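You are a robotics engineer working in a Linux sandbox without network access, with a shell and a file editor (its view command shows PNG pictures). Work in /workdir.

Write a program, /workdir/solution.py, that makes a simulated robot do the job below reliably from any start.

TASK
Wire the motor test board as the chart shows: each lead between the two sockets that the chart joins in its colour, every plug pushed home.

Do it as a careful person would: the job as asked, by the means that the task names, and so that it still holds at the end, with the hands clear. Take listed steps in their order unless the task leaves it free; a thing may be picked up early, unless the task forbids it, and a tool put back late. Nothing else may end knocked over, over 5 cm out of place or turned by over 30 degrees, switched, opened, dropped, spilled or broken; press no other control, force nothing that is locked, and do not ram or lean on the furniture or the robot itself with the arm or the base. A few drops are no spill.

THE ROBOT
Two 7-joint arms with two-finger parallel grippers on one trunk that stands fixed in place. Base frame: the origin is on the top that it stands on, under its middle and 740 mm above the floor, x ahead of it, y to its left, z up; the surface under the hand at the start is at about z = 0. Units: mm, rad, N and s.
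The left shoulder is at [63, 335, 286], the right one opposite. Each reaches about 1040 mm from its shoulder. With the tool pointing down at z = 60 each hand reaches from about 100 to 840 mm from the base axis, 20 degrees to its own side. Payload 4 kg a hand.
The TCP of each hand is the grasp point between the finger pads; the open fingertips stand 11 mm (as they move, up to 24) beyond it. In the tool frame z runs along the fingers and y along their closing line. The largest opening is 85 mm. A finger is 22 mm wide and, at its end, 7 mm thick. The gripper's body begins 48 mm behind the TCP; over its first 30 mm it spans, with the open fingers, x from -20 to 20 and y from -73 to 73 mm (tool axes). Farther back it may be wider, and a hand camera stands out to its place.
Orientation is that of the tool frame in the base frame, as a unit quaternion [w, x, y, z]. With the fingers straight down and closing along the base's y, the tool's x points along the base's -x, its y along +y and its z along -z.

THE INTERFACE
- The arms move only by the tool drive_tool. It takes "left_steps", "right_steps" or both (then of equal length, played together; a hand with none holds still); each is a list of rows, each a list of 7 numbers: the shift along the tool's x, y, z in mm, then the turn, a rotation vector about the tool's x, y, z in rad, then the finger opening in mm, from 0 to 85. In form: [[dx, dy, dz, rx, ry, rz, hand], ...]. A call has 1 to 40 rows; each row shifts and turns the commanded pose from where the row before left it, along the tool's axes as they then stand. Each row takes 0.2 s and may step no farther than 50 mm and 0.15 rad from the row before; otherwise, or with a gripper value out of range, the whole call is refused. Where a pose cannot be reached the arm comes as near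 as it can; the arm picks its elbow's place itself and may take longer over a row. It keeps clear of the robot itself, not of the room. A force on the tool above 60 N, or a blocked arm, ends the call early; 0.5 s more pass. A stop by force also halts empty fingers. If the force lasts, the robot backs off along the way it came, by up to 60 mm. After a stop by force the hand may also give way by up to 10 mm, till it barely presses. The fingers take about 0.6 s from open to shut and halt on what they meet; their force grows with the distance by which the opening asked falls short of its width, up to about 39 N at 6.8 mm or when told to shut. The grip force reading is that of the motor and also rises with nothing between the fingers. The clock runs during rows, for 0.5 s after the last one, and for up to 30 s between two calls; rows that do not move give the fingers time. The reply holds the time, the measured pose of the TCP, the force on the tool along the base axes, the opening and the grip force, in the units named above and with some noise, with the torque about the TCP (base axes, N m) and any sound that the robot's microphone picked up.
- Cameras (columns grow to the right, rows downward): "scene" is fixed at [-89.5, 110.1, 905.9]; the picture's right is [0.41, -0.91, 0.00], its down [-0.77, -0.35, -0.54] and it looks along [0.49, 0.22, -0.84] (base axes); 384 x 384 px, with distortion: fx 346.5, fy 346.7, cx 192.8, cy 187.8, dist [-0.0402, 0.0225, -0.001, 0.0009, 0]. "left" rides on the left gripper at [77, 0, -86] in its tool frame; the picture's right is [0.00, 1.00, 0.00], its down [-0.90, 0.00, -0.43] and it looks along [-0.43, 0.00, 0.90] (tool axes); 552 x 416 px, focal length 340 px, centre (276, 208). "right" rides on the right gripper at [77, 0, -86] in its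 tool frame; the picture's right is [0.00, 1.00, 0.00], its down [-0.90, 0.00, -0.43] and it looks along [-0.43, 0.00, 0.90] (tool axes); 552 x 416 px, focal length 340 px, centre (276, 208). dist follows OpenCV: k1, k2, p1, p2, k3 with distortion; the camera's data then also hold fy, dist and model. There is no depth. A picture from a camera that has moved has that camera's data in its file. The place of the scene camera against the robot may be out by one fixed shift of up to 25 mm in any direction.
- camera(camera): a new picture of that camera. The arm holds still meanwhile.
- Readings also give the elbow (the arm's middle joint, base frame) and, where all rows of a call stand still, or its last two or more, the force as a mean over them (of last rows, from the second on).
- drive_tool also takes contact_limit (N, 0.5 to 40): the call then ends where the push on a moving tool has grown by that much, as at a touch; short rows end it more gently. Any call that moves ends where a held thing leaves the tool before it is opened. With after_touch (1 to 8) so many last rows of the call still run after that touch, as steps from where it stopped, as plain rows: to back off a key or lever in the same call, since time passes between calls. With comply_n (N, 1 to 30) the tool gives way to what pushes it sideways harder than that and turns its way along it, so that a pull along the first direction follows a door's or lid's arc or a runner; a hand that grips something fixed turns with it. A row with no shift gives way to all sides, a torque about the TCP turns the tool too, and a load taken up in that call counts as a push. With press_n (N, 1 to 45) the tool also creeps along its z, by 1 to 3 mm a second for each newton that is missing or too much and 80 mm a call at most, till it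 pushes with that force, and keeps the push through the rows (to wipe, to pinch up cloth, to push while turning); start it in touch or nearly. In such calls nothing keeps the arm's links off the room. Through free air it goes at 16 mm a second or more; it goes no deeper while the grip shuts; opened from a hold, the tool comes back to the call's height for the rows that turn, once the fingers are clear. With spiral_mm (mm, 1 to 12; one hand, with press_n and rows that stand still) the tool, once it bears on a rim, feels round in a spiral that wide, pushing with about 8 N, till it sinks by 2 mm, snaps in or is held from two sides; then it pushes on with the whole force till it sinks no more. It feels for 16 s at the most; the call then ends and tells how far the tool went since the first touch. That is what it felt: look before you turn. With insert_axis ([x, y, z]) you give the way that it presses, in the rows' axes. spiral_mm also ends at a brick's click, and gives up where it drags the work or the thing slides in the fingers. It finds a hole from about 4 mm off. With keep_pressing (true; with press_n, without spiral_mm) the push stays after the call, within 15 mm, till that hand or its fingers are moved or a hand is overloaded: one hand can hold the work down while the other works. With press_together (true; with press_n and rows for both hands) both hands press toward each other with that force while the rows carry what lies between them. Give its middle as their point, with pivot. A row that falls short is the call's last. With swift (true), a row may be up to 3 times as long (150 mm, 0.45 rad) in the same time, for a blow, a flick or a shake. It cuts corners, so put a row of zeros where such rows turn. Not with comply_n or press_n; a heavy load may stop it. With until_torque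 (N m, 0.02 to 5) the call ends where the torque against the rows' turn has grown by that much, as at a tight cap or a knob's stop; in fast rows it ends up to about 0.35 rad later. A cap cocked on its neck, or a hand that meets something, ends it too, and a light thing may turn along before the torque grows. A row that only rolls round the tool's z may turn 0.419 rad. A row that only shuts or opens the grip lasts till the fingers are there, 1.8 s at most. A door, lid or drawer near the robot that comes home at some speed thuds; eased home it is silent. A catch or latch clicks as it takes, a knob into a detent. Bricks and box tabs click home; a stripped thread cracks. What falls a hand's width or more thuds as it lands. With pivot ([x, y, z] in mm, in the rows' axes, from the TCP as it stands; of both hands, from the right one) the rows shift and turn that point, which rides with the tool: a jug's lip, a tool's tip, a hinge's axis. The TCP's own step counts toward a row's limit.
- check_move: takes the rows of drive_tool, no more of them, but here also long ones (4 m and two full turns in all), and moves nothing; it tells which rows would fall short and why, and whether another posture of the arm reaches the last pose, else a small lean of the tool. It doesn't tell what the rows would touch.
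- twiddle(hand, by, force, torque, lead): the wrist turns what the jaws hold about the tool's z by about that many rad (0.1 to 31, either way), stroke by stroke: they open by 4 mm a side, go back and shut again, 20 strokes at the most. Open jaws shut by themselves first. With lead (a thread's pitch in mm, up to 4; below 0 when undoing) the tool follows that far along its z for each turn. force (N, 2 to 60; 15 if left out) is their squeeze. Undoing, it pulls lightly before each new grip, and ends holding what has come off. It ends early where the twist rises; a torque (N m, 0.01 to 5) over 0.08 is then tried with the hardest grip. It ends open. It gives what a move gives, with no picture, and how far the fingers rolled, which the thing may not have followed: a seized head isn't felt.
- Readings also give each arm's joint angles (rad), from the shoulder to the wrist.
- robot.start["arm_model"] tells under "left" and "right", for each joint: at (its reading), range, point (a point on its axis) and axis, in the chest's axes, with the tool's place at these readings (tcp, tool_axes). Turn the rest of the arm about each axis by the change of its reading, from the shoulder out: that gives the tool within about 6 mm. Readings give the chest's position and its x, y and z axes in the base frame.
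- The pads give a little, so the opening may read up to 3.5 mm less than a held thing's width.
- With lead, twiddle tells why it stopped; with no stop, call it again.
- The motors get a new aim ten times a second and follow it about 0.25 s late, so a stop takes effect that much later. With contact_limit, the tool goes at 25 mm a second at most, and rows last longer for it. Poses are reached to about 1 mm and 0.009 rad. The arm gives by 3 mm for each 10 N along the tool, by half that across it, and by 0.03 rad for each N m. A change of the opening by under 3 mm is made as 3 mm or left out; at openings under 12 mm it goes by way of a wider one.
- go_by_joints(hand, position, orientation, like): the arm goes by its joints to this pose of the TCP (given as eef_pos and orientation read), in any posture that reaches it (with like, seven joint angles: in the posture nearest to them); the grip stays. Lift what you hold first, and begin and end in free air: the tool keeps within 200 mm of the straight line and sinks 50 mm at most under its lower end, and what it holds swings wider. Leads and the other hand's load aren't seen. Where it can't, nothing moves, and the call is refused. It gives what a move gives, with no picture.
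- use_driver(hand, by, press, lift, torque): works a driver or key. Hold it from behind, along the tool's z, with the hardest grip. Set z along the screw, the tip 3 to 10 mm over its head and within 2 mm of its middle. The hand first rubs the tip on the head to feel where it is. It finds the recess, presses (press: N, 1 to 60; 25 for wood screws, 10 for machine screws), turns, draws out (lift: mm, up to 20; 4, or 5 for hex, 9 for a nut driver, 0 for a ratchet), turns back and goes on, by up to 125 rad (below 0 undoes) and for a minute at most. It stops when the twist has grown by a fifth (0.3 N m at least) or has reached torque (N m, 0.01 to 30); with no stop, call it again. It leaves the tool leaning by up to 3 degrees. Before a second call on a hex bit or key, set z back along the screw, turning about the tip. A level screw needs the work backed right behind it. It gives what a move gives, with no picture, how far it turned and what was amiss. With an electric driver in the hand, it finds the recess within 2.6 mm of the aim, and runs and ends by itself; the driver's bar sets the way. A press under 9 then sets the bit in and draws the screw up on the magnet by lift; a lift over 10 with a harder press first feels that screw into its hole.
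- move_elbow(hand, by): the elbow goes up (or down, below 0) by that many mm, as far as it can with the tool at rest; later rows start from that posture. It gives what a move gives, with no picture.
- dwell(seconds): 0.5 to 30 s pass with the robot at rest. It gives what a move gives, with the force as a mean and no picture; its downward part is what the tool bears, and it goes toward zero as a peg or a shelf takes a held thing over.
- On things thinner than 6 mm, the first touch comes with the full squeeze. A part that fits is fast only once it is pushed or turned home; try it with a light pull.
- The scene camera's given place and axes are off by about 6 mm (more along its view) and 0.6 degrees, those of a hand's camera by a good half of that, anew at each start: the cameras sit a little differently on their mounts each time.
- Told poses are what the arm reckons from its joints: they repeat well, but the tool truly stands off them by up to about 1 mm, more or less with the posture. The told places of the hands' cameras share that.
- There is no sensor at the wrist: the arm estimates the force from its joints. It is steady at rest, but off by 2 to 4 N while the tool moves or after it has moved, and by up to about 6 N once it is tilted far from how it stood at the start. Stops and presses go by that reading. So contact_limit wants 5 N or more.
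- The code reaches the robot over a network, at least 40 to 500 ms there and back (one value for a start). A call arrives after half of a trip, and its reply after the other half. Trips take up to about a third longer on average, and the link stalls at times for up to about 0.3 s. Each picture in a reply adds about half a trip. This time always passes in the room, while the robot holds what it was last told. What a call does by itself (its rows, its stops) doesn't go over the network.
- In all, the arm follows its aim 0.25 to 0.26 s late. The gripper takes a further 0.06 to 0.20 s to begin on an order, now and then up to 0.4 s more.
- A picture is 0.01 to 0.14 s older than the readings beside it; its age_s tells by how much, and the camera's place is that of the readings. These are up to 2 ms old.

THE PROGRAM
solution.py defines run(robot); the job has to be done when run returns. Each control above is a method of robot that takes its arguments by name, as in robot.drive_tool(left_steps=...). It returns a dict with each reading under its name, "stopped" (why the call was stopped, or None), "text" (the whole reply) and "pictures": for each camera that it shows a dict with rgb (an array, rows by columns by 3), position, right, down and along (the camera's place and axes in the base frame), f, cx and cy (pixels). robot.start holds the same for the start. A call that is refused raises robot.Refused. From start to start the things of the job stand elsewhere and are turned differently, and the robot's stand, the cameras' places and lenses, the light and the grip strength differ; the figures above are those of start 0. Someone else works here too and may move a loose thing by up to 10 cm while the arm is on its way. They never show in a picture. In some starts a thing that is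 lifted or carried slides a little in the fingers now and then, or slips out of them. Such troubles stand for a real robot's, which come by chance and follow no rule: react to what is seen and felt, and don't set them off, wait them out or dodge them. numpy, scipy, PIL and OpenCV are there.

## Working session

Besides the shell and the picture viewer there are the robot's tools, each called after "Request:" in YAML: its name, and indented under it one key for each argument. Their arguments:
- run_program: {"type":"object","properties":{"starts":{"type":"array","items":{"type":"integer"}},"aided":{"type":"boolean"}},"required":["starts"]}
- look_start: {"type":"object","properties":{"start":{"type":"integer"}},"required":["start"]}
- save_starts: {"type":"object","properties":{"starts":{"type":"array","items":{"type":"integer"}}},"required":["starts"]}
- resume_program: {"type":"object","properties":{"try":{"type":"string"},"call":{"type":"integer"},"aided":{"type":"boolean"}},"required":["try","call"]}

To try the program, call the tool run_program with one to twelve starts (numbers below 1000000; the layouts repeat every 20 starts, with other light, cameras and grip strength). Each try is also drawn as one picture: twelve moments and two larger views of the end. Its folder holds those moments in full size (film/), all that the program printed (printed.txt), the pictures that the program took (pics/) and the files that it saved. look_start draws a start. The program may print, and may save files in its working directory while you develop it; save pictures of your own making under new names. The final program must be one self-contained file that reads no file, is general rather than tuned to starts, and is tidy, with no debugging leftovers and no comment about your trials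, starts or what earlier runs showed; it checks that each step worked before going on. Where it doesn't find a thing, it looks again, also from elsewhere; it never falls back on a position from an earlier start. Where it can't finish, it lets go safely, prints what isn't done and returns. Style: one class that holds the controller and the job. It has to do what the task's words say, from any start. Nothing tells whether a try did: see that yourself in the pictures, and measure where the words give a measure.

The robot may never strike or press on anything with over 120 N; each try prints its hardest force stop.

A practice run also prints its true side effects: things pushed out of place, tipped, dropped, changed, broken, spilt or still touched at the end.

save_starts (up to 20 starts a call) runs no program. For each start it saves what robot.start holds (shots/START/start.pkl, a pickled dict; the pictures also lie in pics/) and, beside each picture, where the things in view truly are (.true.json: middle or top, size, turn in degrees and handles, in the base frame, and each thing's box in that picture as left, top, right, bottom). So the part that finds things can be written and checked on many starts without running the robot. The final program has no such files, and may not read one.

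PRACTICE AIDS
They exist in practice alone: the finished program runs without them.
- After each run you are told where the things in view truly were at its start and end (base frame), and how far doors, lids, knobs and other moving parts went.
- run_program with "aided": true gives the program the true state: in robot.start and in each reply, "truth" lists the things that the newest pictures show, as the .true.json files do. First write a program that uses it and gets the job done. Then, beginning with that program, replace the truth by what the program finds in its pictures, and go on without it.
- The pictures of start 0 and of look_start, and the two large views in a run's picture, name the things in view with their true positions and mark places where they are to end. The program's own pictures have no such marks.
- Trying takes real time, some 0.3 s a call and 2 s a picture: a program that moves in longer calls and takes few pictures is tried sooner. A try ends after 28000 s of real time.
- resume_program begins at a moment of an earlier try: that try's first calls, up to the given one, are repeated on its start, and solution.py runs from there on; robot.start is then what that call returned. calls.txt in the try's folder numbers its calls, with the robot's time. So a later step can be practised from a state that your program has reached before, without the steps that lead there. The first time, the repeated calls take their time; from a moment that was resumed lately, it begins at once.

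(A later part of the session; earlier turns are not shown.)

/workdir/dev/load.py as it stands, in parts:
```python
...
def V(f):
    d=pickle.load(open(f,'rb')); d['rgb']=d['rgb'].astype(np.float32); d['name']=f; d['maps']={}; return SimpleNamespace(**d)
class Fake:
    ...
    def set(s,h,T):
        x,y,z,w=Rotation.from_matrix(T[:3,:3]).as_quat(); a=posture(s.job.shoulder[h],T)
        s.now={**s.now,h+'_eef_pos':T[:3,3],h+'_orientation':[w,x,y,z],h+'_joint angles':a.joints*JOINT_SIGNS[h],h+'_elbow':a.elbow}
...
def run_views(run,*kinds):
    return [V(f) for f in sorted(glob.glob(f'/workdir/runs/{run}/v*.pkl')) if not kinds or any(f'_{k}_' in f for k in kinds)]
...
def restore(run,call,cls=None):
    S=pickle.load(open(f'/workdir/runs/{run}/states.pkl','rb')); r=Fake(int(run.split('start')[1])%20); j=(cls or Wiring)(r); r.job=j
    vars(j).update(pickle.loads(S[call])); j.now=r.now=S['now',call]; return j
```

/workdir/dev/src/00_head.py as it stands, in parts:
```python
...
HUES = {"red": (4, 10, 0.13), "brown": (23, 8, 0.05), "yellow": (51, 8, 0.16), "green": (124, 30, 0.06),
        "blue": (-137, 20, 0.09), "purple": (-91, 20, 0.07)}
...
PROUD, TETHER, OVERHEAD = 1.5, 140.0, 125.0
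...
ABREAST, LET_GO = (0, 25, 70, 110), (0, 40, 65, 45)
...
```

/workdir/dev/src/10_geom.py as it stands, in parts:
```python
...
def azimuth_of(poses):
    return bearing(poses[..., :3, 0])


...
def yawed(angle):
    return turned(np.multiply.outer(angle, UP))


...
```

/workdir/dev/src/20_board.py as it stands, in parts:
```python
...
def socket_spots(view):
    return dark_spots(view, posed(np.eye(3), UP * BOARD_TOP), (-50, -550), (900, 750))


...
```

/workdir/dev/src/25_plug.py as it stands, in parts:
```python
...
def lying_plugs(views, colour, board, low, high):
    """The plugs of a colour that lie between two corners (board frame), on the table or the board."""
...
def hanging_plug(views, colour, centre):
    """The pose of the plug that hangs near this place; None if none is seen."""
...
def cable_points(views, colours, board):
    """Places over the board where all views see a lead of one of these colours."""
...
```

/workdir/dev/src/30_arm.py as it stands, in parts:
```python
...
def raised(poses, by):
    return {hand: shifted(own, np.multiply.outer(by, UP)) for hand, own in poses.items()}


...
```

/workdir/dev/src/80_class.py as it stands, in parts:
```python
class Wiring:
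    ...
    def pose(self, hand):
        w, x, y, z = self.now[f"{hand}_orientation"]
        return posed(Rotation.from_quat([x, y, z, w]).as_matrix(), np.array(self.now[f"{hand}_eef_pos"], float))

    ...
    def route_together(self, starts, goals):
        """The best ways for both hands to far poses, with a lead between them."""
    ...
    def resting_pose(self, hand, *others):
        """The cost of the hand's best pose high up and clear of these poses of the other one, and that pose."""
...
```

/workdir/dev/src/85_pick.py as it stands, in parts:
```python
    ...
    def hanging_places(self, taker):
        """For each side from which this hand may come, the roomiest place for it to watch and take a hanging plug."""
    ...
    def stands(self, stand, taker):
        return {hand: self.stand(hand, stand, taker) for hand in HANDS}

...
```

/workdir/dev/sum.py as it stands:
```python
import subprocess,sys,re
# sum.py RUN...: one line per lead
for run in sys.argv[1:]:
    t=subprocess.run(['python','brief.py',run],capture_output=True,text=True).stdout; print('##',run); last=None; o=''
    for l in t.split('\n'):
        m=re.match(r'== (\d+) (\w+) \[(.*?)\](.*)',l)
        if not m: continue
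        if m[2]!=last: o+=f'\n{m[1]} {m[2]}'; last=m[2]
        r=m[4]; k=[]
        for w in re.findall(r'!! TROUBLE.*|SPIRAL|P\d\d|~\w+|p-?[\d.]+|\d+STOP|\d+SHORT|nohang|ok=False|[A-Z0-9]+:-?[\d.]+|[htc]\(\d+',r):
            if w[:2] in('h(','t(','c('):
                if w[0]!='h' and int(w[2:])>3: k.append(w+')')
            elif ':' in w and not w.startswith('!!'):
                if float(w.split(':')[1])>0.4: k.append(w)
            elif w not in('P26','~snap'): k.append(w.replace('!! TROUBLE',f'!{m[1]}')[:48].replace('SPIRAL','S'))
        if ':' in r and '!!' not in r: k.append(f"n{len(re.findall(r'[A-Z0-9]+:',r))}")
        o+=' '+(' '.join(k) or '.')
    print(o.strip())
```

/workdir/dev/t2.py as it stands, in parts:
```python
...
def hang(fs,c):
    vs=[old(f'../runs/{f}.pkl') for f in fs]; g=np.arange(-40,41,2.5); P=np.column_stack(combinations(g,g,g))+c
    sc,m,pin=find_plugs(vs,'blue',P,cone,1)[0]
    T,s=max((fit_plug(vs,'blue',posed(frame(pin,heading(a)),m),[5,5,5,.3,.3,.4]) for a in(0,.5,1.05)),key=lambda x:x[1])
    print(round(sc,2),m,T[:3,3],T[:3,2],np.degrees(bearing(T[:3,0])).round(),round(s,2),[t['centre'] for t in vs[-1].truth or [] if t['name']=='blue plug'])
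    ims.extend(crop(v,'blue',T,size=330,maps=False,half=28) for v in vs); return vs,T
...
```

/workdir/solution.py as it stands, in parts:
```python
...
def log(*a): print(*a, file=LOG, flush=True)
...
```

Request:
run_program:
  starts: [20,21,22,24,5,6,27,28,9,10,11,35]
  aided: true

```text
start 20: the program ran to its end; ended at 1286 s after 650 calls; force stops 0; side effects: none; picture: runs/016_start20/film.png
truly, at the start (base frame, mm): blue lead middle [548.0, 418.0, 3.0]; blue plug middle [474.0, 512.0, 6.0], turned 39.0 degrees; blue plug middle [624.0, 327.0, 6.0], turned 41.0 degrees; brown lead middle [714.0, 374.0, 3.0]; brown plug middle [610.0, 433.0, 6.0], turned 61.0 degrees; brown plug middle [818.0, 316.0, 6.0], turned 61.0 degrees; white lead middle [358.0, 128.0, 3.0]; white plug middle [268.0, 205.0, 6.0], turned 50.0 degrees; white plug middle [449.0, 51.0, 6.0], turned 50.0 degrees; yellow lead middle [618.0, 318.0, 3.0]; yellow plug middle [563.0, 423.0, 6.0], turned 29.0 degrees; yellow plug middle [677.0, 215.0, 6.0], turned 30.0 degrees; red lead middle [369.0, 11.0, 3.0]; red plug middle [301.0, 109.0, 6.0], turned 35.0 degrees; red plug middle [438.0, -86.0, 6.0], turned 35.0 degrees; green lead middle [641.0, 504.0, 3.0]
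truly, at the end (base frame, mm): blue lead middle [508.0, 311.0, 95.0]; blue plug middle [546.0, 302.0, 41.0], turned -42.0 degrees; blue plug middle [500.0, 355.0, 41.0], turned -20.0 degrees; brown lead middle [434.0, 379.0, 108.0]; brown plug middle [461.0, 395.0, 41.0], turned -19.0 degrees; brown plug middle [424.0, 357.0, 41.0], turned 18.0 degrees; white lead middle [470.0, 250.0, 90.0]; white plug middle [518.0, 274.0, 41.0], turned -51.0 degrees; white plug middle [413.0, 269.0, 41.0], turned 10.0 degrees; yellow lead middle [453.0, 244.0, 80.0]; yellow plug middle [438.0, 293.0, 41.0], turned 180.0 degrees; yellow plug middle [489.0, 246.0, 41.0], turned 158.0 degrees; red lead middle [469.0, 254.0, 65.0]; red plug middle [463.0, 318.0, 43.0], turned 171.0 degrees; red plug middle [461.0, 218.0, 41.0], turned -161.0 degrees; green lead middle [390.0, 203.0, 107.0]
Trouble: the brown plug has not found socket IN
end t 1286.0 wall 2030 calls 650 plugged 14

start 21: the program did not end by itself; ended at 52 s after 23 calls; force stops 0; side effects: none; picture: runs/016_start21/film.png
truly, at the start (base frame, mm): blue lead middle [515.0, 275.0, 3.0]; blue plug middle [437.0, 366.0, 6.0], turned 41.0 degrees; blue plug middle [594.0, 186.0, 6.0], turned 41.0 degrees; brown lead middle [512.0, 397.0, 5.0]; brown plug middle [412.0, 460.0, 6.0], turned 55.0 degrees; brown plug middle [611.0, 330.0, 6.0], turned 51.0 degrees; white lead middle [220.0, 85.0, 3.0]; white plug middle [143.0, 175.0, 6.0], turned 41.0 degrees; white plug middle [298.0, -5.0, 6.0], turned 41.0 degrees; yellow lead middle [494.0, 431.0, 3.0]; yellow plug middle [458.0, 544.0, 6.0], turned 23.0 degrees; yellow plug middle [526.0, 317.0, 6.0], turned 18.0 degrees; red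 lead middle [272.0, -1.0, 3.0]; red plug middle [180.0, 74.0, 6.0], turned 51.0 degrees; red plug middle [365.0, -75.0, 6.0], turned 51.0 degrees; green lead middle [655.0, 365.0, 3.0]
truly, at the end (base frame, mm): blue lead middle [515.0, 275.0, 3.0]; blue plug middle [437.0, 366.0, 6.0], turned 41.0 degrees; blue plug middle [594.0, 186.0, 6.0], turned 41.0 degrees; brown lead middle [512.0, 397.0, 5.0]; brown plug middle [412.0, 460.0, 6.0], turned 55.0 degrees; brown plug middle [611.0, 330.0, 6.0], turned 51.0 degrees; white lead middle [220.0, 85.0, 3.0]; white plug middle [143.0, 175.0, 6.0], turned 41.0 degrees; white plug middle [298.0, -5.0, 6.0], turned 41.0 degrees; yellow lead middle [494.0, 431.0, 3.0]; yellow plug middle [458.0, 544.0, 6.0], turned 23.0 degrees; yellow plug middle [526.0, 317.0, 6.0], turned 18.0 degrees; red lead middle [272.0, -1.0, 3.0]; red plug middle [180.0, 74.0, 6.0], turned 51.0 degrees; red plug middle [365.0, -75.0, 6.0], turned 51.0 degrees; green lead middle [655.0, 365.0, 3.0]

start 22: the program ran to its end; ended at 1254 s after 632 calls; force stops 5, the hardest at 82 N; side effects: none; picture: runs/016_start22/film.png
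truly, at the start (base frame, mm): blue lead middle [450.0, 289.0, 3.0]; blue plug middle [363.0, 371.0, 6.0], turned 47.0 degrees; blue plug middle [537.0, 209.0, 6.0], turned 47.0 degrees; brown lead middle [455.0, 382.0, 3.0]; brown plug middle [351.0, 440.0, 6.0], turned 61.0 degrees; brown plug middle [559.0, 325.0, 6.0], turned 61.0 degrees; white lead middle [175.0, 99.0, 3.0]; white plug middle [129.0, 208.0, 6.0], turned 18.0 degrees; white plug middle [235.0, -3.0, 6.0], turned 32.0 degrees; yellow lead middle [557.0, 240.0, 3.0]; yellow plug middle [464.0, 314.0, 6.0], turned 52.0 degrees; yellow plug middle [651.0, 168.0, 6.0], turned 52.0 degrees; red lead middle [159.0, 38.0, 3.0]; red plug middle [78.0, 125.0, 6.0], turned 41.0 degrees; red plug middle [244.0, -46.0, 6.0], turned 46.0 degrees; green lead middle [577.0, 352.0, 3.0]
truly, at the end (base frame, mm): blue lead middle [416.0, 229.0, 108.0]; blue plug middle [440.0, 196.0, 41.0], turned -149.0 degrees; blue plug middle [394.0, 250.0, 41.0], turned -179.0 degrees; brown lead middle [332.0, 269.0, 109.0]; brown plug middle [318.0, 251.0, 41.0], turned -160.0 degrees; brown plug middle [355.0, 288.0, 41.0], turned 169.0 degrees; white lead middle [363.0, 144.0, 92.0]; white plug middle [412.0, 168.0, 41.0], turned -41.0 degrees; white plug middle [307.0, 162.0, 41.0], turned 14.0 degrees; yellow lead middle [351.0, 151.0, 89.0]; yellow plug middle [383.0, 140.0, 41.0], turned -19.0 degrees; yellow plug middle [332.0, 187.0, 41.0], turned 9.0 degrees; red lead middle [367.0, 145.0, 89.0]; red plug middle [355.0, 111.0, 41.0], turned 101.0 degrees; red plug middle [357.0, 212.0, 41.0], turned 162.0 degrees; green lead middle [284.0, 96.0, 107.0]
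Trouble: a move was stopped: stopped in row 7 (right hand): the force on the tool passed its limit at 69 N (the readings are from after the stop); the commanded pose is now the measured one
Trouble: a move was stopped: stopped in row 10 (left hand): the force on the tool passed its limit at 82 N (the readings are from after the stop); the commanded pose is now the measured one
Trouble: a move was stopped: stopped in row 3 (left hand): the force on the tool passed its limit at 73 N (the readings are from after the stop); the commanded pose is now the measured one
Trouble: a move was stopped: stopped in row 3 (left hand): the force on the tool passed its limit at 73 N (the readings are from after the stop); the commanded pose is now the measured one
Trouble: a move was stopped: stopped in row 2 (left hand): the force on the tool passed its limit at 72 N (the readings are from after the stop); the commanded pose is now the measured one
end t 1253.9 wall 1942 calls 632 plugged 14

start 24: the program ran to its end; ended at 1386 s after 653 calls; force stops 0; side effects: none; picture: runs/016_start24/film.png
truly, at the start (base frame, mm): blue lead middle [333.0, 61.0, 3.0]; blue plug middle [215.0, 75.0, 6.0], turned 88.0 degrees; blue plug middle [451.0, 47.0, 6.0], turned 86.0 degrees; brown lead middle [422.0, 58.0, 5.0]; brown plug middle [305.0, 39.0, 6.0], turned 102.0 degrees; brown plug middle [541.0, 66.0, 6.0], turned 89.0 degrees; white lead middle [271.0, -319.0, 3.0]; white plug middle [154.0, -337.0, 6.0], turned 99.0 degrees; white plug middle [389.0, -299.0, 6.0], turned 99.0 degrees; yellow lead middle [267.0, 95.0, 3.0]; yellow plug middle [148.0, 98.0, 6.0], turned 89.0 degrees; yellow plug middle [386.0, 95.0, 6.0], turned 89.0 degrees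; red lead middle [416.0, -350.0, 4.0]; red plug middle [306.0, -397.0, 8.0], turned 114.0 degrees; red plug middle [525.0, -304.0, 6.0], turned 113.0 degrees; green lead middle [248.0, 147.0, 3.0]
truly, at the end (base frame, mm): blue lead middle [323.0, -18.0, 90.0]; blue plug middle [372.0, 0.0, 41.0], turned -57.0 degrees; blue plug middle [302.0, 5.0, 41.0], turned 152.0 degrees; brown lead middle [247.0, -36.0, 105.0]; brown plug middle [247.0, -48.0, 41.0], turned -18.0 degrees; brown plug middle [247.0, 5.0, 41.0], turned 171.0 degrees; white lead middle [347.0, -87.0, 101.0]; white plug middle [372.0, -40.0, 41.0], turned -25.0 degrees; white plug middle [302.0, -118.0, 41.0], turned 38.0 degrees; yellow lead middle [328.0, -57.0, 83.0]; yellow plug middle [302.0, -83.0, 41.0], turned -172.0 degrees; yellow plug middle [372.0, -80.0, 41.0], turned -121.0 degrees; red lead middle [348.0, -90.0, 94.0]; red plug middle [372.0, -120.0, 41.0], turned 94.0 degrees; red plug middle [302.0, -48.0, 41.0], turned -178.0 degrees; green lead middle [332.0, -188.0, 107.0]
REFUSED move_elbow 408.859060860368 is not a number from -400 to 400
Trouble: 408.859060860368 is not a number from -400 to 400
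end t 1386.0 wall 2085 calls 653 plugged 14

start 5: the program ran to its end; ended at 1183 s after 610 calls; force stops 0; side effects: none; picture: runs/016_start5/film.png
truly, at the start (base frame, mm): blue lead middle [261.0, 157.0, 3.0]; blue plug middle [146.0, 129.0, 6.0], turned 109.0 degrees; blue plug middle [379.0, 174.0, 6.0], turned 97.0 degrees; brown lead middle [344.0, 264.0, 3.0]; brown plug middle [225.0, 260.0, 6.0], turned 92.0 degrees; brown plug middle [463.0, 269.0, 6.0], turned 92.0 degrees; white lead middle [298.0, -181.0, 3.0]; white plug middle [180.0, -170.0, 6.0], turned 84.0 degrees; white plug middle [417.0, -182.0, 6.0], turned 92.0 degrees; yellow lead middle [304.0, 209.0, 3.0]; yellow plug middle [185.0, 202.0, 6.0], turned 94.0 degrees; yellow plug middle [423.0, 218.0, 6.0], turned 94.0 degrees; red lead middle [421.0, -197.0, 3.0]; red plug middle [302.0, -194.0, 6.0], turned 89.0 degrees; red plug middle [540.0, -200.0, 6.0], turned 89.0 degrees; green lead middle [434.0, 292.0, 3.0]
truly, at the end (base frame, mm): blue lead middle [336.0, 86.0, 103.0]; blue plug middle [372.0, 100.0, 41.0], turned -50.0 degrees; blue plug middle [302.0, 105.0, 41.0], turned 21.0 degrees; brown lead middle [229.0, 84.0, 103.0]; brown plug middle [247.0, 52.0, 41.0], turned -138.0 degrees; brown plug middle [247.0, 105.0, 41.0], turned 99.0 degrees; white lead middle [332.0, 25.0, 104.0]; white plug middle [372.0, 60.0, 41.0], turned -11.0 degrees; white plug middle [302.0, -18.0, 41.0], turned 18.0 degrees; yellow lead middle [340.0, 44.0, 84.0]; yellow plug middle [302.0, 17.0, 42.0], turned -165.0 degrees; yellow plug middle [372.0, 20.0, 41.0], turned -68.0 degrees; red lead middle [352.0, 37.0, 76.0]; red plug middle [302.0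, 52.0, 41.0], turned -168.0 degrees; red plug middle [372.0, -20.0, 41.0], turned -29.0 degrees; green lead middle [350.0, -64.0, 91.0]
end t 1183.2 wall 1916 calls 610 plugged 14

start 6: the program ran to its end; ended at 1447 s after 611 calls; force stops 0; side effects: none; picture: runs/016_start6/film.png
truly, at the start (base frame, mm): blue lead middle [293.0, 125.0, 3.0]; blue plug middle [174.0, 136.0, 6.0], turned 85.0 degrees; blue plug middle [411.0, 114.0, 6.0], turned 85.0 degrees; brown lead middle [398.0, 228.0, 3.0]; brown plug middle [287.0, 273.0, 6.0], turned 68.0 degrees; brown plug middle [508.0, 184.0, 6.0], turned 68.0 degrees; white plug middle [390.0, -234.0, 6.0], turned 87.0 degrees; yellow lead middle [236.0, 186.0, 3.0]; yellow plug middle [353.0, 165.0, 6.0], turned 79.0 degrees; red lead middle [373.0, -276.0, 3.0]; red plug middle [254.0, -274.0, 6.0], turned 89.0 degrees; red plug middle [492.0, -277.0, 6.0], turned 89.0 degrees; green lead middle [271.0, 287.0, 3.0]; green plug middle [390.0, 283.0, 6.0], turned 88.0 degrees; purple lead middle [267.0, -317.0, 3.0]; purple plug middle [150.0, -335.0, 6.0], turned 100.0 degrees
truly, at the end (base frame, mm): blue lead middle [272.0, 33.0, 91.0]; blue plug middle [322.0, 50.0, 41.0], turned -58.0 degrees; blue plug middle [252.0, 55.0, 41.0], turned 131.0 degrees; brown lead middle [173.0, 31.0, 97.0]; brown plug middle [197.0, 55.0, 41.0], turned -99.0 degrees; brown plug middle [197.0, 2.0, 41.0], turned 61.0 degrees; white lead middle [283.0, -27.0, 104.0]; white plug middle [252.0, -68.0, 41.0], turned -133.0 degrees; white plug middle [322.0, 10.0, 41.0], turned 157.0 degrees; yellow lead middle [284.0, -6.0, 88.0]; yellow plug middle [252.0, -33.0, 41.0], turned 169.0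 degrees; yellow plug middle [322.0, -30.0, 41.0], turned -131.0 degrees; red lead middle [286.0, -14.0, 83.0]; red plug middle [322.0, -70.0, 41.0], turned 154.0 degrees; red plug middle [252.0, 2.0, 41.0], turned 31.0 degrees; green lead middle [284.0, -129.0, 107.0]
end t 1447.0 wall 2120 calls 611 plugged 14

start 27: the program ran to its end; ended at 1544 s after 731 calls; force stops 2, the hardest at 80 N; side effects: none; picture: runs/016_start27/film.png
truly, at the start (base frame, mm): blue lead middle [241.0, 151.0, 3.0]; blue plug middle [126.0, 122.0, 6.0], turned 106.0 degrees; blue plug middle [358.0, 174.0, 6.0], turned 100.0 degrees; brown lead middle [451.0, 239.0, 3.0]; brown plug middle [333.0, 254.0, 6.0], turned 83.0 degrees; brown plug middle [569.0, 224.0, 6.0], turned 83.0 degrees; white lead middle [458.0, -171.0, 3.0]; white plug middle [344.0, -138.0, 6.0], turned 82.0 degrees; white plug middle [569.0, -212.0, 6.0], turned 73.0 degrees; yellow lead middle [300.0, 243.0, 3.0]; yellow plug middle [182.0, 263.0, 6.0], turned 81.0 degrees; yellow plug middle [418.0, 226.0, 6.0], turned 81.0 degrees; red lead middle [427.0, -163.0, 5.0]; red plug middle [321.0, -216.0, 6.0], turned 116.0 degrees; red plug middle [533.0, -109.0, 6.0], turned 116.0 degrees; green lead middle [439.0, 321.0, 3.0]
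truly, at the end (base frame, mm): blue lead middle [335.0, 85.0, 99.0]; blue plug middle [372.0, 100.0, 41.0], turned -48.0 degrees; blue plug middle [302.0, 105.0, 41.0], turned 15.0 degrees; brown lead middle [225.0, 86.0, 100.0]; brown plug middle [247.0, 105.0, 41.0], turned -81.0 degrees; brown plug middle [247.0, 52.0, 41.0], turned 29.0 degrees; white lead middle [333.0, 18.0, 103.0]; white plug middle [302.0, -18.0, 41.0], turned -163.0 degrees; white plug middle [372.0, 60.0, 41.0], turned 170.0 degrees; yellow lead middle [331.0, 15.0, 71.0]; yellow plug middle [372.0, 20.0, 42.0], turned 90.0 degrees; yellow plug middle [302.0, 17.0, 41.0], turned -71.0 degrees; red lead middle [336.0, 18.0, 79.0]; red plug middle [372.0, -20.0, 41.0], turned 151.0 degrees; red plug middle [302.0, 52.0, 41.0], turned 9.0 degrees; green lead middle [331.0, -90.0, 107.0]
Trouble: a plug has slipped from the fingers
Trouble: a move was stopped: stopped in row 8 (right hand): the force on the tool passed its limit at 74 N (the readings are from after the stop); the commanded pose is now the measured one
Trouble: a move was stopped: stopped in row 3 (right hand): the force on the tool passed its limit at 80 N (the readings are from after the stop); the commanded pose is now the measured one
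end t 1544.1 wall 2423 calls 731 plugged 14

start 28: the program did not end by itself; ended at 54 s after 23 calls; force stops 0; side effects: none; picture: runs/016_start28/film.png
truly, at the start (base frame, mm): blue lead middle [538.0, 415.0, 3.0]; blue plug middle [470.0, 513.0, 6.0], turned 35.0 degrees; blue plug middle [607.0, 318.0, 6.0], turned 35.0 degrees; brown lead middle [690.0, 397.0, 3.0]; brown plug middle [604.0, 479.0, 6.0], turned 47.0 degrees; brown plug middle [777.0, 316.0, 6.0], turned 47.0 degrees; white lead middle [261.0, 185.0, 3.0]; white plug middle [167.0, 259.0, 6.0], turned 52.0 degrees; white plug middle [354.0, 112.0, 6.0], turned 52.0 degrees; yellow lead middle [670.0, 329.0, 3.0]; yellow plug middle [582.0, 408.0, 6.0], turned 48.0 degrees; yellow plug middle [760.0, 250.0, 6.0], turned 48.0 degrees; red lead middle [225.0, 131.0, 3.0]; red plug middle [134.0, 208.0, 6.0], turned 50.0 degrees; red plug middle [317.0, 55.0, 6.0], turned 50.0 degrees; green lead middle [707.0, 453.0, 3.0]
truly, at the end (base frame, mm): blue lead middle [538.0, 415.0, 3.0]; blue plug middle [470.0, 513.0, 6.0], turned 35.0 degrees; blue plug middle [607.0, 318.0, 6.0], turned 35.0 degrees; brown lead middle [690.0, 397.0, 3.0]; brown plug middle [604.0, 479.0, 6.0], turned 47.0 degrees; white lead middle [261.0, 185.0, 3.0]; white plug middle [167.0, 259.0, 6.0], turned 52.0 degrees; white plug middle [354.0, 112.0, 6.0], turned 52.0 degrees; yellow lead middle [670.0, 329.0, 3.0]; yellow plug middle [582.0, 408.0, 6.0], turned 48.0 degrees; red lead middle [225.0, 131.0, 3.0]; red plug middle [134.0, 208.0, 6.0], turned 50.0 degrees; red plug middle [317.0, 55.0, 6.0], turned 50.0 degrees; green lead middle [707.0, 453.0, 3.0]; green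 plug middle [622.0, 536.0, 6.0], turned 46.0 degrees; green plug middle [794.0, 371.0, 6.0], turned 46.0 degrees

start 9: the program ran to its end; ended at 1097 s after 606 calls; force stops 0; side effects: none; picture: runs/016_start9/film.png
truly, at the start (base frame, mm): blue lead middle [568.0, 360.0, 3.0]; blue plug middle [494.0, 453.0, 6.0], turned 39.0 degrees; blue plug middle [643.0, 267.0, 6.0], turned 39.0 degrees; brown lead middle [615.0, 441.0, 3.0]; brown plug middle [532.0, 526.0, 6.0], turned 44.0 degrees; brown plug middle [698.0, 356.0, 6.0], turned 44.0 degrees; white lead middle [254.0, 188.0, 3.0]; white plug middle [150.0, 246.0, 6.0], turned 61.0 degrees; white plug middle [359.0, 131.0, 6.0], turned 61.0 degrees; yellow lead middle [590.0, 394.0, 3.0]; yellow plug middle [510.0, 482.0, 6.0], turned 43.0 degrees; yellow plug middle [672.0, 308.0, 6.0], turned 43.0 degrees; red lead middle [356.0, 64.0, 3.0]; red plug middle [275.0, 151.0, 6.0], turned 43.0 degrees; red plug middle [438.0, -22.0, 6.0], turned 43.0 degrees; green lead middle [763.0, 378.0, 3.0]
truly, at the end (base frame, mm): blue lead middle [508.0, 309.0, 92.0]; blue plug middle [546.0, 303.0, 41.0], turned -30.0 degrees; blue plug middle [500.0, 356.0, 41.0], turned -19.0 degrees; brown lead middle [441.0, 375.0, 110.0]; brown plug middle [461.0, 395.0, 41.0], turned -29.0 degrees; brown plug middle [424.0, 357.0, 41.0], turned 0.0 degrees; white lead middle [467.0, 260.0, 98.0]; white plug middle [413.0, 269.0, 41.0], turned -171.0 degrees; white plug middle [518.0, 274.0, 41.0], turned 130.0 degrees; yellow lead middle [454.0, 245.0, 82.0]; yellow plug middle [438.0, 293.0, 41.0], turned 180.0 degrees; yellow plug middle [489.0, 246.0, 41.0], turned 159.0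 degrees; red lead middle [468.0, 254.0, 63.0]; red plug middle [461.0, 218.0, 41.0], turned 20.0 degrees; red plug middle [463.0, 318.0, 41.0], turned -9.0 degrees; green lead middle [390.0, 203.0, 107.0]
end t 1097.3 wall 1726 calls 606 plugged 14

start 10: the program did not end by itself; ended at 65 s after 26 calls; force stops 0; side effects: none; picture: runs/016_start10/film.png
truly, at the start (base frame, mm): blue lead middle [393.0, 142.0, 3.0]; blue plug middle [283.0, 98.0, 6.0], turned 112.0 degrees; blue plug middle [503.0, 188.0, 6.0], turned 112.0 degrees; brown lead middle [208.0, 189.0, 3.0]; brown plug middle [89.0, 194.0, 6.0], turned 88.0 degrees; brown plug middle [327.0, 184.0, 6.0], turned 88.0 degrees; white lead middle [367.0, -226.0, 3.0]; white plug middle [249.0, -212.0, 6.0], turned 88.0 degrees; white plug middle [485.0, -237.0, 6.0], turned 90.0 degrees; yellow lead middle [289.0, 147.0, 3.0]; yellow plug middle [172.0, 125.0, 6.0], turned 101.0 degrees; yellow plug middle [406.0, 171.0, 6.0], turned 101.0 degrees; red lead middle [344.0, -231.0, 5.0]; red plug middle [232.0, -269.0, 6.0], turned 107.0 degrees; red plug middle [455.0, -187.0, 6.0], turned 112.0 degrees; green lead middle [328.0, 259.0, 3.0]
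truly, at the end (base frame, mm): blue lead middle [393.0, 142.0, 3.0]; blue plug middle [283.0, 98.0, 6.0], turned 112.0 degrees; blue plug middle [503.0, 188.0, 6.0], turned 112.0 degrees; brown lead middle [208.0, 189.0, 3.0]; brown plug middle [89.0, 194.0, 6.0], turned 88.0 degrees; brown plug middle [327.0, 184.0, 6.0], turned 88.0 degrees; white lead middle [367.0, -226.0, 3.0]; white plug middle [249.0, -212.0, 6.0], turned 88.0 degrees; white plug middle [485.0, -237.0, 6.0], turned 90.0 degrees; yellow lead middle [289.0, 147.0, 3.0]; yellow plug middle [172.0, 125.0, 6.0], turned 101.0 degrees; yellow plug middle [406.0, 171.0, 6.0], turned 101.0 degrees; red lead middle [344.0, -231.0, 5.0]; red plug middle [232.0, -269.0, 6.0], turned 107.0 degrees; red plug middle [455.0, -187.0, 6.0], turned 112.0 degrees; green lead middle [328.0, 259.0, 3.0]

start 11: the program ran to its end; ended at 940 s after 442 calls; force stops 0; side effects: white lead a is still touched; picture: runs/016_start11/film.png
truly, at the start (base frame, mm): blue lead middle [309.0, 69.0, 3.0]; blue plug middle [190.0, 65.0, 6.0], turned 92.0 degrees; blue plug middle [428.0, 74.0, 6.0], turned 92.0 degrees; brown lead middle [289.0, 196.0, 3.0]; brown plug middle [176.0, 159.0, 6.0], turned 108.0 degrees; brown plug middle [402.0, 234.0, 6.0], turned 108.0 degrees; white lead middle [422.0, -261.0, 3.0]; white plug middle [303.0, -251.0, 6.0], turned 86.0 degrees; white plug middle [540.0, -270.0, 6.0], turned 86.0 degrees; yellow lead middle [390.0, 136.0, 3.0]; yellow plug middle [271.0, 135.0, 6.0], turned 91.0 degrees; yellow plug middle [509.0, 139.0, 6.0], turned 91.0 degrees; red lead middle [290.0, -326.0, 3.0]; red plug middle [172.0, -338.0, 6.0], turned 96.0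 degrees; red plug middle [408.0, -313.0, 6.0], turned 96.0 degrees; green lead middle [383.0, 217.0, 3.0]
truly, at the end (base frame, mm): blue lead middle [309.0, 69.0, 3.0]; blue plug middle [190.0, 65.0, 6.0], turned 92.0 degrees; blue plug middle [428.0, 74.0, 6.0], turned 92.0 degrees; brown lead middle [289.0, 196.0, 3.0]; brown plug middle [176.0, 159.0, 6.0], turned 108.0 degrees; white lead middle [412.0, -48.0, 317.0]; white plug middle [411.0, -94.0, 352.0], turned 180.0 degrees; white plug middle [411.0, -49.0, 204.0], turned 179.0 degrees; yellow lead middle [329.0, -91.0, 70.0]; yellow plug middle [372.0, -80.0, 41.0], turned 71.0 degrees; yellow plug middle [302.0, -83.0, 41.0], turned 108.0 degrees; red lead middle [331.0, -89.0, 63.0]; red plug middle [372.0, -120.0, 41.0], turned 94.0 degrees; red plug middle [302.0, -48.0, 41.0], turned -179.0 degrees; green lead middle [383.0, 217.0, 3.0]; green plug middle [265.0, 236.0, 6.0], turned 81.0 degrees
Trouble: the fingers missed the hanging white plug
Trouble: the fingers missed the hanging white plug
Trouble: the fingers missed the hanging white plug
Trouble: the fingers missed the hanging white plug
Trouble: the fingers missed the hanging white plug
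Trouble: the fingers missed the hanging white plug
Trouble: the fingers missed the hanging white plug
Trouble: the fingers missed the hanging white plug
442 the fingers missed the hanging white plug
end t 939.6 wall 1376 calls 442 plugged 6

start 35: the program did not end by itself; ended at 61 s after 24 calls; force stops 0; side effects: none; picture: runs/016_start35/film.png
truly, at the start (base frame, mm): blue lead middle [434.0, 284.0, 3.0]; blue plug middle [342.0, 359.0, 6.0], turned 51.0 degrees; blue plug middle [527.0, 210.0, 6.0], turned 51.0 degrees; brown lead middle [507.0, 352.0, 3.0]; brown plug middle [424.0, 437.0, 6.0], turned 45.0 degrees; brown plug middle [591.0, 268.0, 6.0], turned 45.0 degrees; white lead middle [230.0, 64.0, 17.0]; white plug middle [148.0, 146.0, 6.0], turned 37.0 degrees; white plug middle [332.0, 9.0, 36.0], turned 69.0 degrees; yellow lead middle [526.0, 268.0, 3.0]; yellow plug middle [434.0, 344.0, 6.0], turned 51.0 degrees; yellow plug middle [618.0, 194.0, 6.0], turned 51.0 degrees; red lead middle [254.0, -28.0, 3.0]; red plug middle [161.0, 47.0, 6.0], turned 51.0 degrees; red plug middle [348.0, -100.0, 6.0], turned 52.0 degrees; green lead middle [583.0, 347.0, 3.0]
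truly, at the end (base frame, mm): blue lead middle [434.0, 284.0, 3.0]; blue plug middle [342.0, 359.0, 6.0], turned 51.0 degrees; blue plug middle [527.0, 210.0, 6.0], turned 51.0 degrees; brown lead middle [507.0, 352.0, 3.0]; brown plug middle [424.0, 437.0, 6.0], turned 45.0 degrees; brown plug middle [591.0, 268.0, 6.0], turned 45.0 degrees; white lead middle [230.0, 64.0, 17.0]; white plug middle [148.0, 146.0, 6.0], turned 37.0 degrees; white plug middle [332.0, 9.0, 36.0], turned 69.0 degrees; yellow lead middle [526.0, 268.0, 3.0]; yellow plug middle [434.0, 344.0, 6.0], turned 51.0 degrees; yellow plug middle [618.0, 194.0, 6.0], turned 51.0 degrees; red lead middle [254.0, -28.0, 3.0]; red plug middle [161.0, 47.0, 6.0], turned 51.0 degrees; red plug middle [348.0, -100.0, 6.0], turned 52.0 degrees; green lead middle [583.0, 347.0, 3.0]
```

```bash
cd /workdir/dev; free -m; cat /sys/fs/cgroup/memory.max /sys/fs/cgroup/memory.events 2>/dev/null; cat ../runs/016_start21/printed.txt | tail -5; tail -3 ../runs/016_start21/log.txt | cut -c1-200; tail -2 ../runs/016_start10/log.txt | cut -c1-200;  python sum.py 016_start20 016_start22 016_start24 016_start5 016_start6 016_start27 016_start9 016_start11
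```

```text
               total        used        free      shared  buff/cache   available
Mem:            3984         356        3146          13         715        3628
Swap:              0           0           0
21 t=46  travel<rest r=13 | [ 358.6 -164.5  356. ] F[0.9 0.  1.3] w85.0
22 t=51  travel<look l=22 | [413.5 134.2 357. ] F[ 0.4 -0.3  0.2] w85.0
23 pic v0023_read_chart_l
25 t=64  travel<look r=24 | [340.1 -84.1 345.6] F[ 1.4 -0.9 -1.5] w85.3
26 pic v0026_read_chart_r
## 016_start20
23 red . . . . S p5.2 P35 p5.5 P44 p2.2 p2.2 p-0.2 p0.0 ~closer3home 3:1.2 n2
122 yellow . . . . p0.0 p0.0 p0.0 p0.2 3:1.0 n4
201 purple . . . . p0.0 p-0.2 S p0.2 p0.0 3:1.2 n6
285 white . . . . S p0.0 p0.2 p7.8 P35 p0.8 p-1.0 3:1.2 n8
366 green . . . . p0.0 p-0.2 p-0.2 p-0.2 3:0.8 LOW:0.5 n10
444 blue . . . . S p5.2 P35 p5.2 502STOP P44 p3.2 p3.2 S p0.0 p-0.5 ~closerNproud 3:1.5 N:2.2 n12 P44 p0.2 p0.2 3:0.8 LOW:0.5 n12
553 brown . . . . S p13.2 !599 the brown plug has not found socket IN S p3.8 P35 p-0.2 p-0.5 p-0.5 p0.0 3:1.0 n14
## 016_start22
25 red . . . . S p-0.5 p-0.5 p0.0 p-0.2 n2
117 yellow . . . . S p0.0 p0.0 S p0.0 p0.2 n4
199 purple . . . . p0.2 p0.0 p-0.2 p0.0 n6
278 white . . . . S p4.0 P35 p1.0 p0.8 337STOP !321 a move was stopped: stopped in row 7 (right p-0.2 p0.0 n8
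360 green . . . . p0.5 p0.0 429STOP !416 a move was stopped: stopped in row 10 (left 431STOP !429 a move was stopped: stopped in row 3 (left  433STOP !431 a move was stopped: stopped in row 3 (left  435STOP !433 a move was stopped: stopped in row 2 (left  p-1.0 p-0.2 n10
457 blue . . . . p0.0 p-0.2 p-0.8 p-0.5 n12
549 brown . . . . p-1.0 p-1.0 p-0.2 p-1.0 n14
## 016_start24
24 red . . . . S p-0.2 p0.0 94SHORT p0.0 p0.0 n2
114 yellow . . . c(8) . . p0.5 p0.2 S p0.2 p0.2 n4
217 purple . . . . p0.0 p0.0 S p1.8 P35 p-0.5 p-0.2 n6
301 white . . . . S p0.5 p0.8 p5.8 P35 p7.0 P44 p6.5 p0.5 LOW:1.5 n8
387 green . . . . S p0.0 p-0.2 c(132) c(77) S p-0.2 p-0.2 LOW:0.8 n10
465 blue 471SHORT 472SHORT 473SHORT 476SHORT 477SHORT . . . p0.0 p0.0 p1.8 P35 p-0.2 p-0.5 n12
570 brown . . . . p-0.2 p0.0 S p-0.2 p0.0 LOW:1.0 n14
## 016_start5
27 red . . . . p0.0 p0.0 S p-0.2 p-0.2 n2
114 yellow . . . . p1.0 p1.0 p0.0 p0.0 2:1.0 n4
194 purple . . . . p0.2 p0.2 p4.2 P35 p-0.2 p-0.2 2:0.8 n6
278 white . . . . p1.2 p0.8 p0.5 p0.2 2:0.8 n8
357 green . . . . S p0.0 p-0.2 p-1.0 p-1.0 2:0.5 n10
440 blue . . . . S p0.5 p0.0 S p-0.2 p-0.2 2:0.5 n12
526 brown . . . . p0.0 P35 p-1.0 p-0.8 S p-1.0 p-1.0 2:0.5 n14
## 016_start6
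24 red . . . . p0.0 p-0.2 S p3.8 P35 p-0.2 p0.0 n2
113 yellow . . . . . . p0.0 p0.0 p-0.2 p0.0 n4
210 purple . . . . p0.0 p0.0 p0.2 p0.0 n6
291 white . . . . S p2.5 P35 p0.0 p1.5 S p5.2 P35 p-0.5 p-0.2 n8
376 green . . . . p0.0 p0.2 p4.5 P35 p-0.8 p-0.2 LOW:0.5 n10
455 blue . . . . p-0.2 p-0.8 S p-0.2 p-0.5 LOW:0.5 n12
534 brown . . . . p-1.0 p-0.8 p-1.0 p-0.8 n14
## 016_start27
25 red . . . . p5.5 P35 p0.0 p0.0 S p3.8 P35 p0.0 p0.0 n2
122 yellow . . . . S p0.0 p0.0 !184 a plug has slipped from the fingers ~thud n3 ~pop . S p0.5 p0.5 p0.0 p0.0 2:1.0 n4
256 purple . . . . S p-0.5 p-0.2 p0.0 p0.0 2:0.8 n6
347 white . . . . p0.8 p0.0 p0.0 p0.0 2:0.5 n8
425 green . . . . 472SHORT p0.8 p0.2 p-0.5 p-0.2 2:0.5 n10
504 blue . . . . S p0.2 p0.2 S p-0.2 p-0.2 n12
586 brown . . . . S p-1.0 p-1.0 S p0.8 p0.2 659STOP !646 a move was stopped: stopped in row 8 (right 661STOP !660 a move was stopped: stopped in row 3 (right ~pop ~closerAempty LOW:0.5 n13
674 green ~pop . p-0.2 p-0.2 S p0.0 p-0.2 n14
## 016_start9
23 red . . . . p0.2 p0.0 p0.0 p0.0 n2
114 yellow . . . . p0.2 p0.0 p0.2 p0.0 n4
194 purple . . . . p-0.2 p-0.2 S p4.0 P35 p-0.2 p0.5 n6
278 white . . . . S p0.5 p0.5 S p0.5 p0.2 LOW:0.8 n8
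361 green . . . . p-0.2 p-0.5 p0.0 p-0.2 LOW:0.5 n10
444 blue . . . . S p0.0 p0.2 p-0.2 p-0.2 LOW:0.5 n12
528 brown . . . . p-1.0 p-0.8 p0.0 p-0.2 LOW:0.5 n14
## 016_start11
24 red . . . . S p4.0 P35 p-0.2 p0.0 p0.0 p-0.2 n2
117 yellow . . . . p0.0 p-0.2 S p4.2 P35 p0.2 p0.0 n4
201 purple . . . . p0.0 p-0.2 S p3.5 P35 p0.0 p0.0 n6
282 white . . . c(54) c(54) !311 the fingers missed the hanging white plug c(66) c(67) !323 the fingers missed the hanging white plug c(54) c(54) !337 the fingers missed the hanging white plug c(68) c(75) !355 the fingers missed the hanging white plug c(54) c(54) !371 the fingers missed the hanging white plug c(56) c(57) !384 the fingers missed the hanging white plug c(57) c(57) !398 the fingers missed the hanging white plug c(57) c(57) !412 the fingers missed the hanging white plug c(56) c(56) !428 the fingers missed the hanging white plug
```

```bash
cd /workdir/dev; export OMP_NUM_THREADS=1; cat > t_mem.py <<'E'
from load import *
import tracemalloc
j=restore('016_start9',528); vs=run_views('016_start9','survey')[:4]; iv=run_views('016_start9','inspect')[-3:]; hv=run_views('016_start9','watch')[-2:]
def m(name,f):
    tracemalloc.start(); t0=time.time(); f(); print(name,f'{tracemalloc.get_traced_memory()[1]/1e6:.0f} MB {time.time()-t0:.1f}s'); tracemalloc.stop()
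P=j.plugged; j.plugged=set()
m('hanging_places',lambda:j.hanging_places('left')); j.plugged=P
m('make_plan',j.make_plan)
m('lying',lambda:lying_plugs(vs,'white',j.board,(-380,-520),(330,520)))
m('cables',lambda:cable_points(iv,list(HUES),j.board))
m('hanging',lambda:hanging_plug(hv,'white',j.plan.hang['left'][0]))
m('route_together',lambda:j.route_together(j.stands(ABREAST,'left'),raised(j.plan.poses,OVERHEAD)))
m('rest',lambda:j.resting_pose('left',*[j.pose('right')]*12))
m('spots',lambda:socket_spots(vs[0]))
E
python t_mem.py
```

```text
hanging_places 1068 MB 6.7s
make_plan 128 MB 9.2s
lying 323 MB 3.0s
cables 64 MB 0.6s
hanging 57 MB 2.0s
route_together 126 MB 2.1s
rest 81 MB 0.1s
spots 103 MB 0.1s
```

```bash
cd /workdir/runs; awk '/^== 23 /,/^== 122 /' 016_start20/log.txt | grep -E "set_in|push_home|leave|proud|hold|shift" | cut -c1-260 | head -30; echo; awk '/^== 444 /,/^== 553 /' 016_start20/log.txt | grep -E "press|proud" | cut -c1-330
```

```text
   check_hold sup0.50 at [387.4  35.1 217.1] pin [ -0.2  -3.1 -57.2] ERR [-0.6 -0.1  0.1] tilt 3/1
   hold left [-1.8 -0.7 20.7] slant 32.8 ok=True
   check_hold sup0.59 at [363.8 164.3 208.6] pin [  0.4  -1.  -57.3] ERR [-0.2  0.3 -0.4] tilt 1/2
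   hold right [-1.5  0.2 22. ] slant 34.7 ok=True
   check_hold sup0.46 at [438.5 380.4 281.8] pin [ -5.   17.1 -54.5] ERR [-0.8  0.3 -0.1] tilt 18/19
   hold left [-1.3 -0.6 20.8] slant 33.1 ok=True
   check_hold sup0.61 at [461.1 319.4 167.8] pin [ -0.6  -2.8 -57.2] ERR [0.1 0.3 0.8] tilt 3/3
   hold right [-1.4  0.2 21.6] slant 34.8 ok=True
82 t=176  hover<set_in r=1 | [459.9 304.3  80. ] F[-1.5 -1.9  0.8] w12.1
83 pic v0083_set_in_r
   check_hold sup0.63 at [462.2 318.   62.9] pin [ -0.1   0.  -57.3] ERR [ 0.2  0.  -0.1] tilt 0/1
   hold right [-1.7  0.1 22. ] slant 34.7 ok=True
   board shift [ 0.1 -0.5  0.2]
84 t=178  hover<set_in r=1 | [459.7 304.3  80.2] F[-1.9 -1.6  1.2] w12.1
85 t=180  set_in<insert r=6 contact_limit=6 | [459.9 305.1  71.9] F[-2.  -2.5  4.1] w12.1
86 t=190  press<set_in r=6 press_n=15 spiral_mm=6 | [460.3 305.9  66.4] F[-4.   1.   1.1] w12.1 STOP stopped in row 6 (right hand): it sank and bears again, or is held from two sides; the commanded pos TXT the right tool went since the first touch: [0.5, 0.9, 
87 t=192  press<push_home r=6 press_n=26 | [460.7 306.3  65.7] F[-11.2 -12.1  25.2] w12.1
88 pic v0088_push_home_r
   board shift [ 0.3 -0.4 -0.2]
   proud 5.2 sup0.00 at [462.1 318.1  49.2] pin [ -0.   -0.  -57.3] ERR [-0.9 -0.9  0.2] tilt 0/3
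89 t=195  press<push_home r=6 press_n=35 | [460.9 308.1  61.7] F[-12.7 -12.   31.9] w12.1
90 pic v0090_push_home_r
   board shift [-0.  -0.6  0.4]
   proud 5.5 sup0.00 at [462.1 318.1  49.5] pin [ -0.   -0.  -57.3] ERR [-0.9 -0.9  0.5] tilt 0/4
91 t=197  press<push_home r=6 press_n=44 | [461.  309.5  56.1] F[-13.8 -16.7  44.2] w12.1
92 pic v0092_push_home_r
   board shift [ 0.1 -0.6  0.4]
   proud 2.2 sup0.00 at [462.1 318.1  46.2] pin [ -0.   -0.  -57.3] ERR [-0.9 -0.9  0.2] tilt 0/2
93 t=199  grip<leave r=1 | [460.9 309.5  56.1] F[-2.8 -1.   1.9] w18.7
94 pic v0094_leave_r

497 t=959  press<set_in r=6 press_n=15 spiral_mm=6 | [496.7 345.9  66.2] F[-2.2 -0.3  1.5] w12.1 STOP stopped in row 6 (right hand): it sank and bears again, or is held from two sides; the commanded pos TXT the right tool went since the first touch: [0.6, 0.9, -4.7]
498 t=961  press<push_home r=6 press_n=26 | [497.  346.4  65.4] F[-10.5 -13.   24.7] w12.1
   proud 5.2 sup0.00 at [499.6 355.5  49.2] pin [ -0.   -0.  -57.3] ERR [-1.4 -1.5  0.2] tilt 0/3
500 t=964  press<push_home r=6 press_n=35 | [497.4 348.4  62. ] F[-13.3 -14.4  31.7] w12.1
   proud 5.2 sup0.00 at [499.6 355.5  49.2] pin [ -0.   -0.  -57.3] ERR [-1.4 -1.5  0.2] tilt 0/4
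502 t=966  press<push_home r=6 press_n=44 | [497.8 349.4  56.4] F[-1.9 -1.5  1.4] w12.1 STOP stopped in row 6 (right hand): the arm was blocked (hand on something outside); the commanded pose i TXT stops so far: 1
   proud 3.2 sup0.00 at [499.6 355.5  47.2] pin [ -0.   -0.  -57.3] ERR [-0.4 -0.5  0.2] tilt 0/1
   proud 3.2 sup0.00 at [499.6 355.5  47.2] pin [ -0.   -0.  -57.3] ERR [-0.4 -0.5  0.2] tilt 0/1
514 t=991  press<set_in l=6 press_n=15 spiral_mm=6 | [555.  312.6  65.7] F[ 0.   2.2 -1.3] w12.1 STOP stopped in row 6 (left hand): it sank and bears again, or is held from two sides; the commanded pose TXT the left tool went since the first touch: [0.1, 0.0, -8.2] / stops so far: 1
515 t=993  press<push_home l=6 press_n=26 | [555.4 313.   60.4] F[-8.   3.2 26.8] w12.1 TXT heard: snap / stops so far: 1
   proud 0.0 sup0.00 at [545.5 302.5  44. ] pin [ -0.   -0.  -57.3] ERR [-0.5  0.5  0. ] tilt 0/1
   proud -0.5 sup0.00 at [545.5 302.5  43.5] pin [ -0.   -0.  -57.3] ERR [-0.5 -0.5 -0.5] tilt 0/1
   closer N proud (np.float64(1.2566370614359172), np.float64(2.25))
539 t=1061  press<push_home l=6 press_n=44 | [504.3 367.3  56.1] F[-12.1   6.5  42.9] w12.1 TXT heard: snap / stops so far: 1
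   proud 0.2 sup0.00 at [499.6 355.5  44.2] pin [ -0.   -0.  -57.3] ERR [-0.4  0.5  0.2] tilt 0/1
   proud 0.2 sup0.00 at [499.6 355.5  44.2] pin [ -0.   -0.  -57.3] ERR [-0.4  0.5  0.2] tilt 0/1
```

```bash
cd /workdir/dev; export OMP_NUM_THREADS=1; cat > t_press.py <<'E'
from load import *
import re
for run in sys.argv[1:]:
    L=open(f'/workdir/runs/{run}/log.txt').read().split('\n'); o=[]
    for i,l in enumerate(L):
        if 'press<set_in' in l: o.append('S'+('*' if 'snap' in l else ''))
        if 'set_in<' in l and 'contact' in l: o.append('|')
        if 'press<push_home' in l:
            n=int(l.split()[0]); f=glob.glob(f'/workdir/runs/{run}/v{n+1:04d}_*.pkl')
            if not f: continue
            v=V(f[0]); F=np.array(re.search(r'F\[(.*?)\]',l)[1].split(),float); az=azimuth_of(v.pose[v.hand]); G=yawed(-az)@F
            p=[x for x in L[i:i+5] if 'proud' in x][0].split()[1]
            o.append(f"{G[2]:.0f}({G[0]:.0f},{G[1]:.0f})"+('*' if 'snap' in l else f'p{p}'))
    print(run[4:],' '.join(o))
E
python t_press.py 016_start20 016_start22 016_start24 016_start5 016_start6 016_start27 016_start9 016_start11 015_start3 015_start16
```

```text
start20 | S 25(14,-9)p5.2 32(14,-10)p5.5 44(19,-11)p2.2 | 20(3,-1)* | 25(8,-7)* | 26(2,8)* | 25(4,-7)* | S* 27(3,-6)p0.2 | S* 26(11,-9)p0.0 | 26(-0,8)* 31(0,7)p0.8 | 26(4,4)* | 24(5,-7)* | S 25(16,-5)p5.2 32(18,-8)p5.2 1(2,-1)p3.2 | S 27(-3,8)* 43(2,14)* | S 25(13,-13)p13.2 | S 25(9,-13)p3.8 34(14,-17)* | 25(-1,6)*
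start22 | S* 26(5,3)p-0.5 | 27(-0,3)* | S 26(7,-6)* | S 27(3,4)* | 25(3,-4)* | 25(2,-5)* | S 26(1,-7)* 33(3,-8)p1.0 | 25(0,5)* | 25(0,2)* | 18(-2,-2)* | 27(-2,1)* | 25(-0,-8)* | 25(7,-7)* | 25(2,2)*
start24 | S 23(2,-8)* | 26(-4,2)* | 18(3,3)* | S* 27(-6,-4)p0.2 | 26(5,5)* | S 24(5,-2)p1.8 35(6,-3)* | S 25(2,-0)* | 26(2,5)* 31(2,5)p7.0 44(3,7)p6.5 | S 25(4,6)* | S 26(-0,-3)* | 24(-0,6)* | 25(-5,-2)p1.8 34(-7,-3)* | 27(0,2)* | S 26(-5,1)*
start5 | 26(-1,0)* | S 26(-6,-5)* | 19(-2,-1)* | 26(-2,-6)* | 25(4,5)* | 25(1,-1)p4.2 33(4,-1)* | 16(-1,-1)* | 19(1,1)* | S 25(5,2)* | 22(-2,-2)* | S 23(3,-3)* | S 24(-1,5)* | 19(-2,1)p0.0 34(-1,2)* | S 23(1,-3)*
start6 | 22(-0,-0)* | S 26(-5,-8)p3.8 35(-6,-11)* | 26(-4,4)* | 27(-5,-6)* | 27(3,5)* | 24(1,1)* | S 23(1,0)* 32(1,-0)p0.0 | S 27(3,3)* 34(4,4)p-0.5 | 28(2,5)* | 25(1,-1)p4.5 36(-1,-1)* | 23(-1,1)* | S 28(-8,-4)* | 26(-0,-1)* | 22(-1,1)*
start27 | 26(4,1)p5.5 29(2,1)* | S 25(-2,-4)p3.8 35(-3,-7)* | S 25(3,-1)* | S 20(1,-3)* | 24(2,-1)* | S 26(3,3)* | 27(1,-2)* | 25(1,2)* | 25(2,2)* | 26(1,1)* | 25(-2,-1)* | S 27(5,-1)* | S 19(0,1)* | S* 25(-1,1)p-1.0 | S* 27(5,-0)p0.8 | 26(0,4)* | S* 26(3,-1)p0.0
start9 | 25(9,-3)* | 22(-2,3)* | 25(6,-5)* | 25(-2,4)* | 24(5,-5)* | S 27(1,-11)p4.0 34(-1,-12)* | S 24(5,-6)* | S 23(-1,6)* | 23(-4,1)* | 25(5,-4)* | S 21(8,-2)* | 26(-4,5)* | 24(9,-6)* | 26(-5,4)*
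start11 | S 25(4,-6)p4.0 32(5,-6)* | 27(-5,2)* | 27(4,1)* | S 26(-4,4)p4.2 36(-4,9)* | 24(1,8)* | S 25(1,-4)p3.5 37(1,-5)*
start3 | 17(3,-3)* | S* 26(-3,-8)p0.0 | 28(0,5)* | S* 26(-5,-3)p-0.5 | 27(4,4)* | 15(-0,-1)* | S 18(1,-2)* | S 26(3,2)* | 26(3,5)* | 24(-2,-3)* | 26(5,-2)* | 22(-0,3)* 41(-2,4)p0.5 | S 27(-3,-5)* | 24(-2,0)*
start16 | 24(1,-2)p3.8 34(1,-5)* | S* 26(-2,-6)p0.0 | S 27(0,5)* | 26(-4,-2)* | S* 24(7,6)p0.2 | S 26(0,-2)p3.2 35(-1,-1)* | 24(-1,-3)* | S* 26(1,4)p0.5 | 17(3,4)* | S 24(-1,-3)* | 26(1,2)* | 23(-6,-1)* 41(-0,7)p-0.2 | S 24(-1,2)* | 25(-1,-3)* | 26(-1,4)* 34(1,5)p0.0
```

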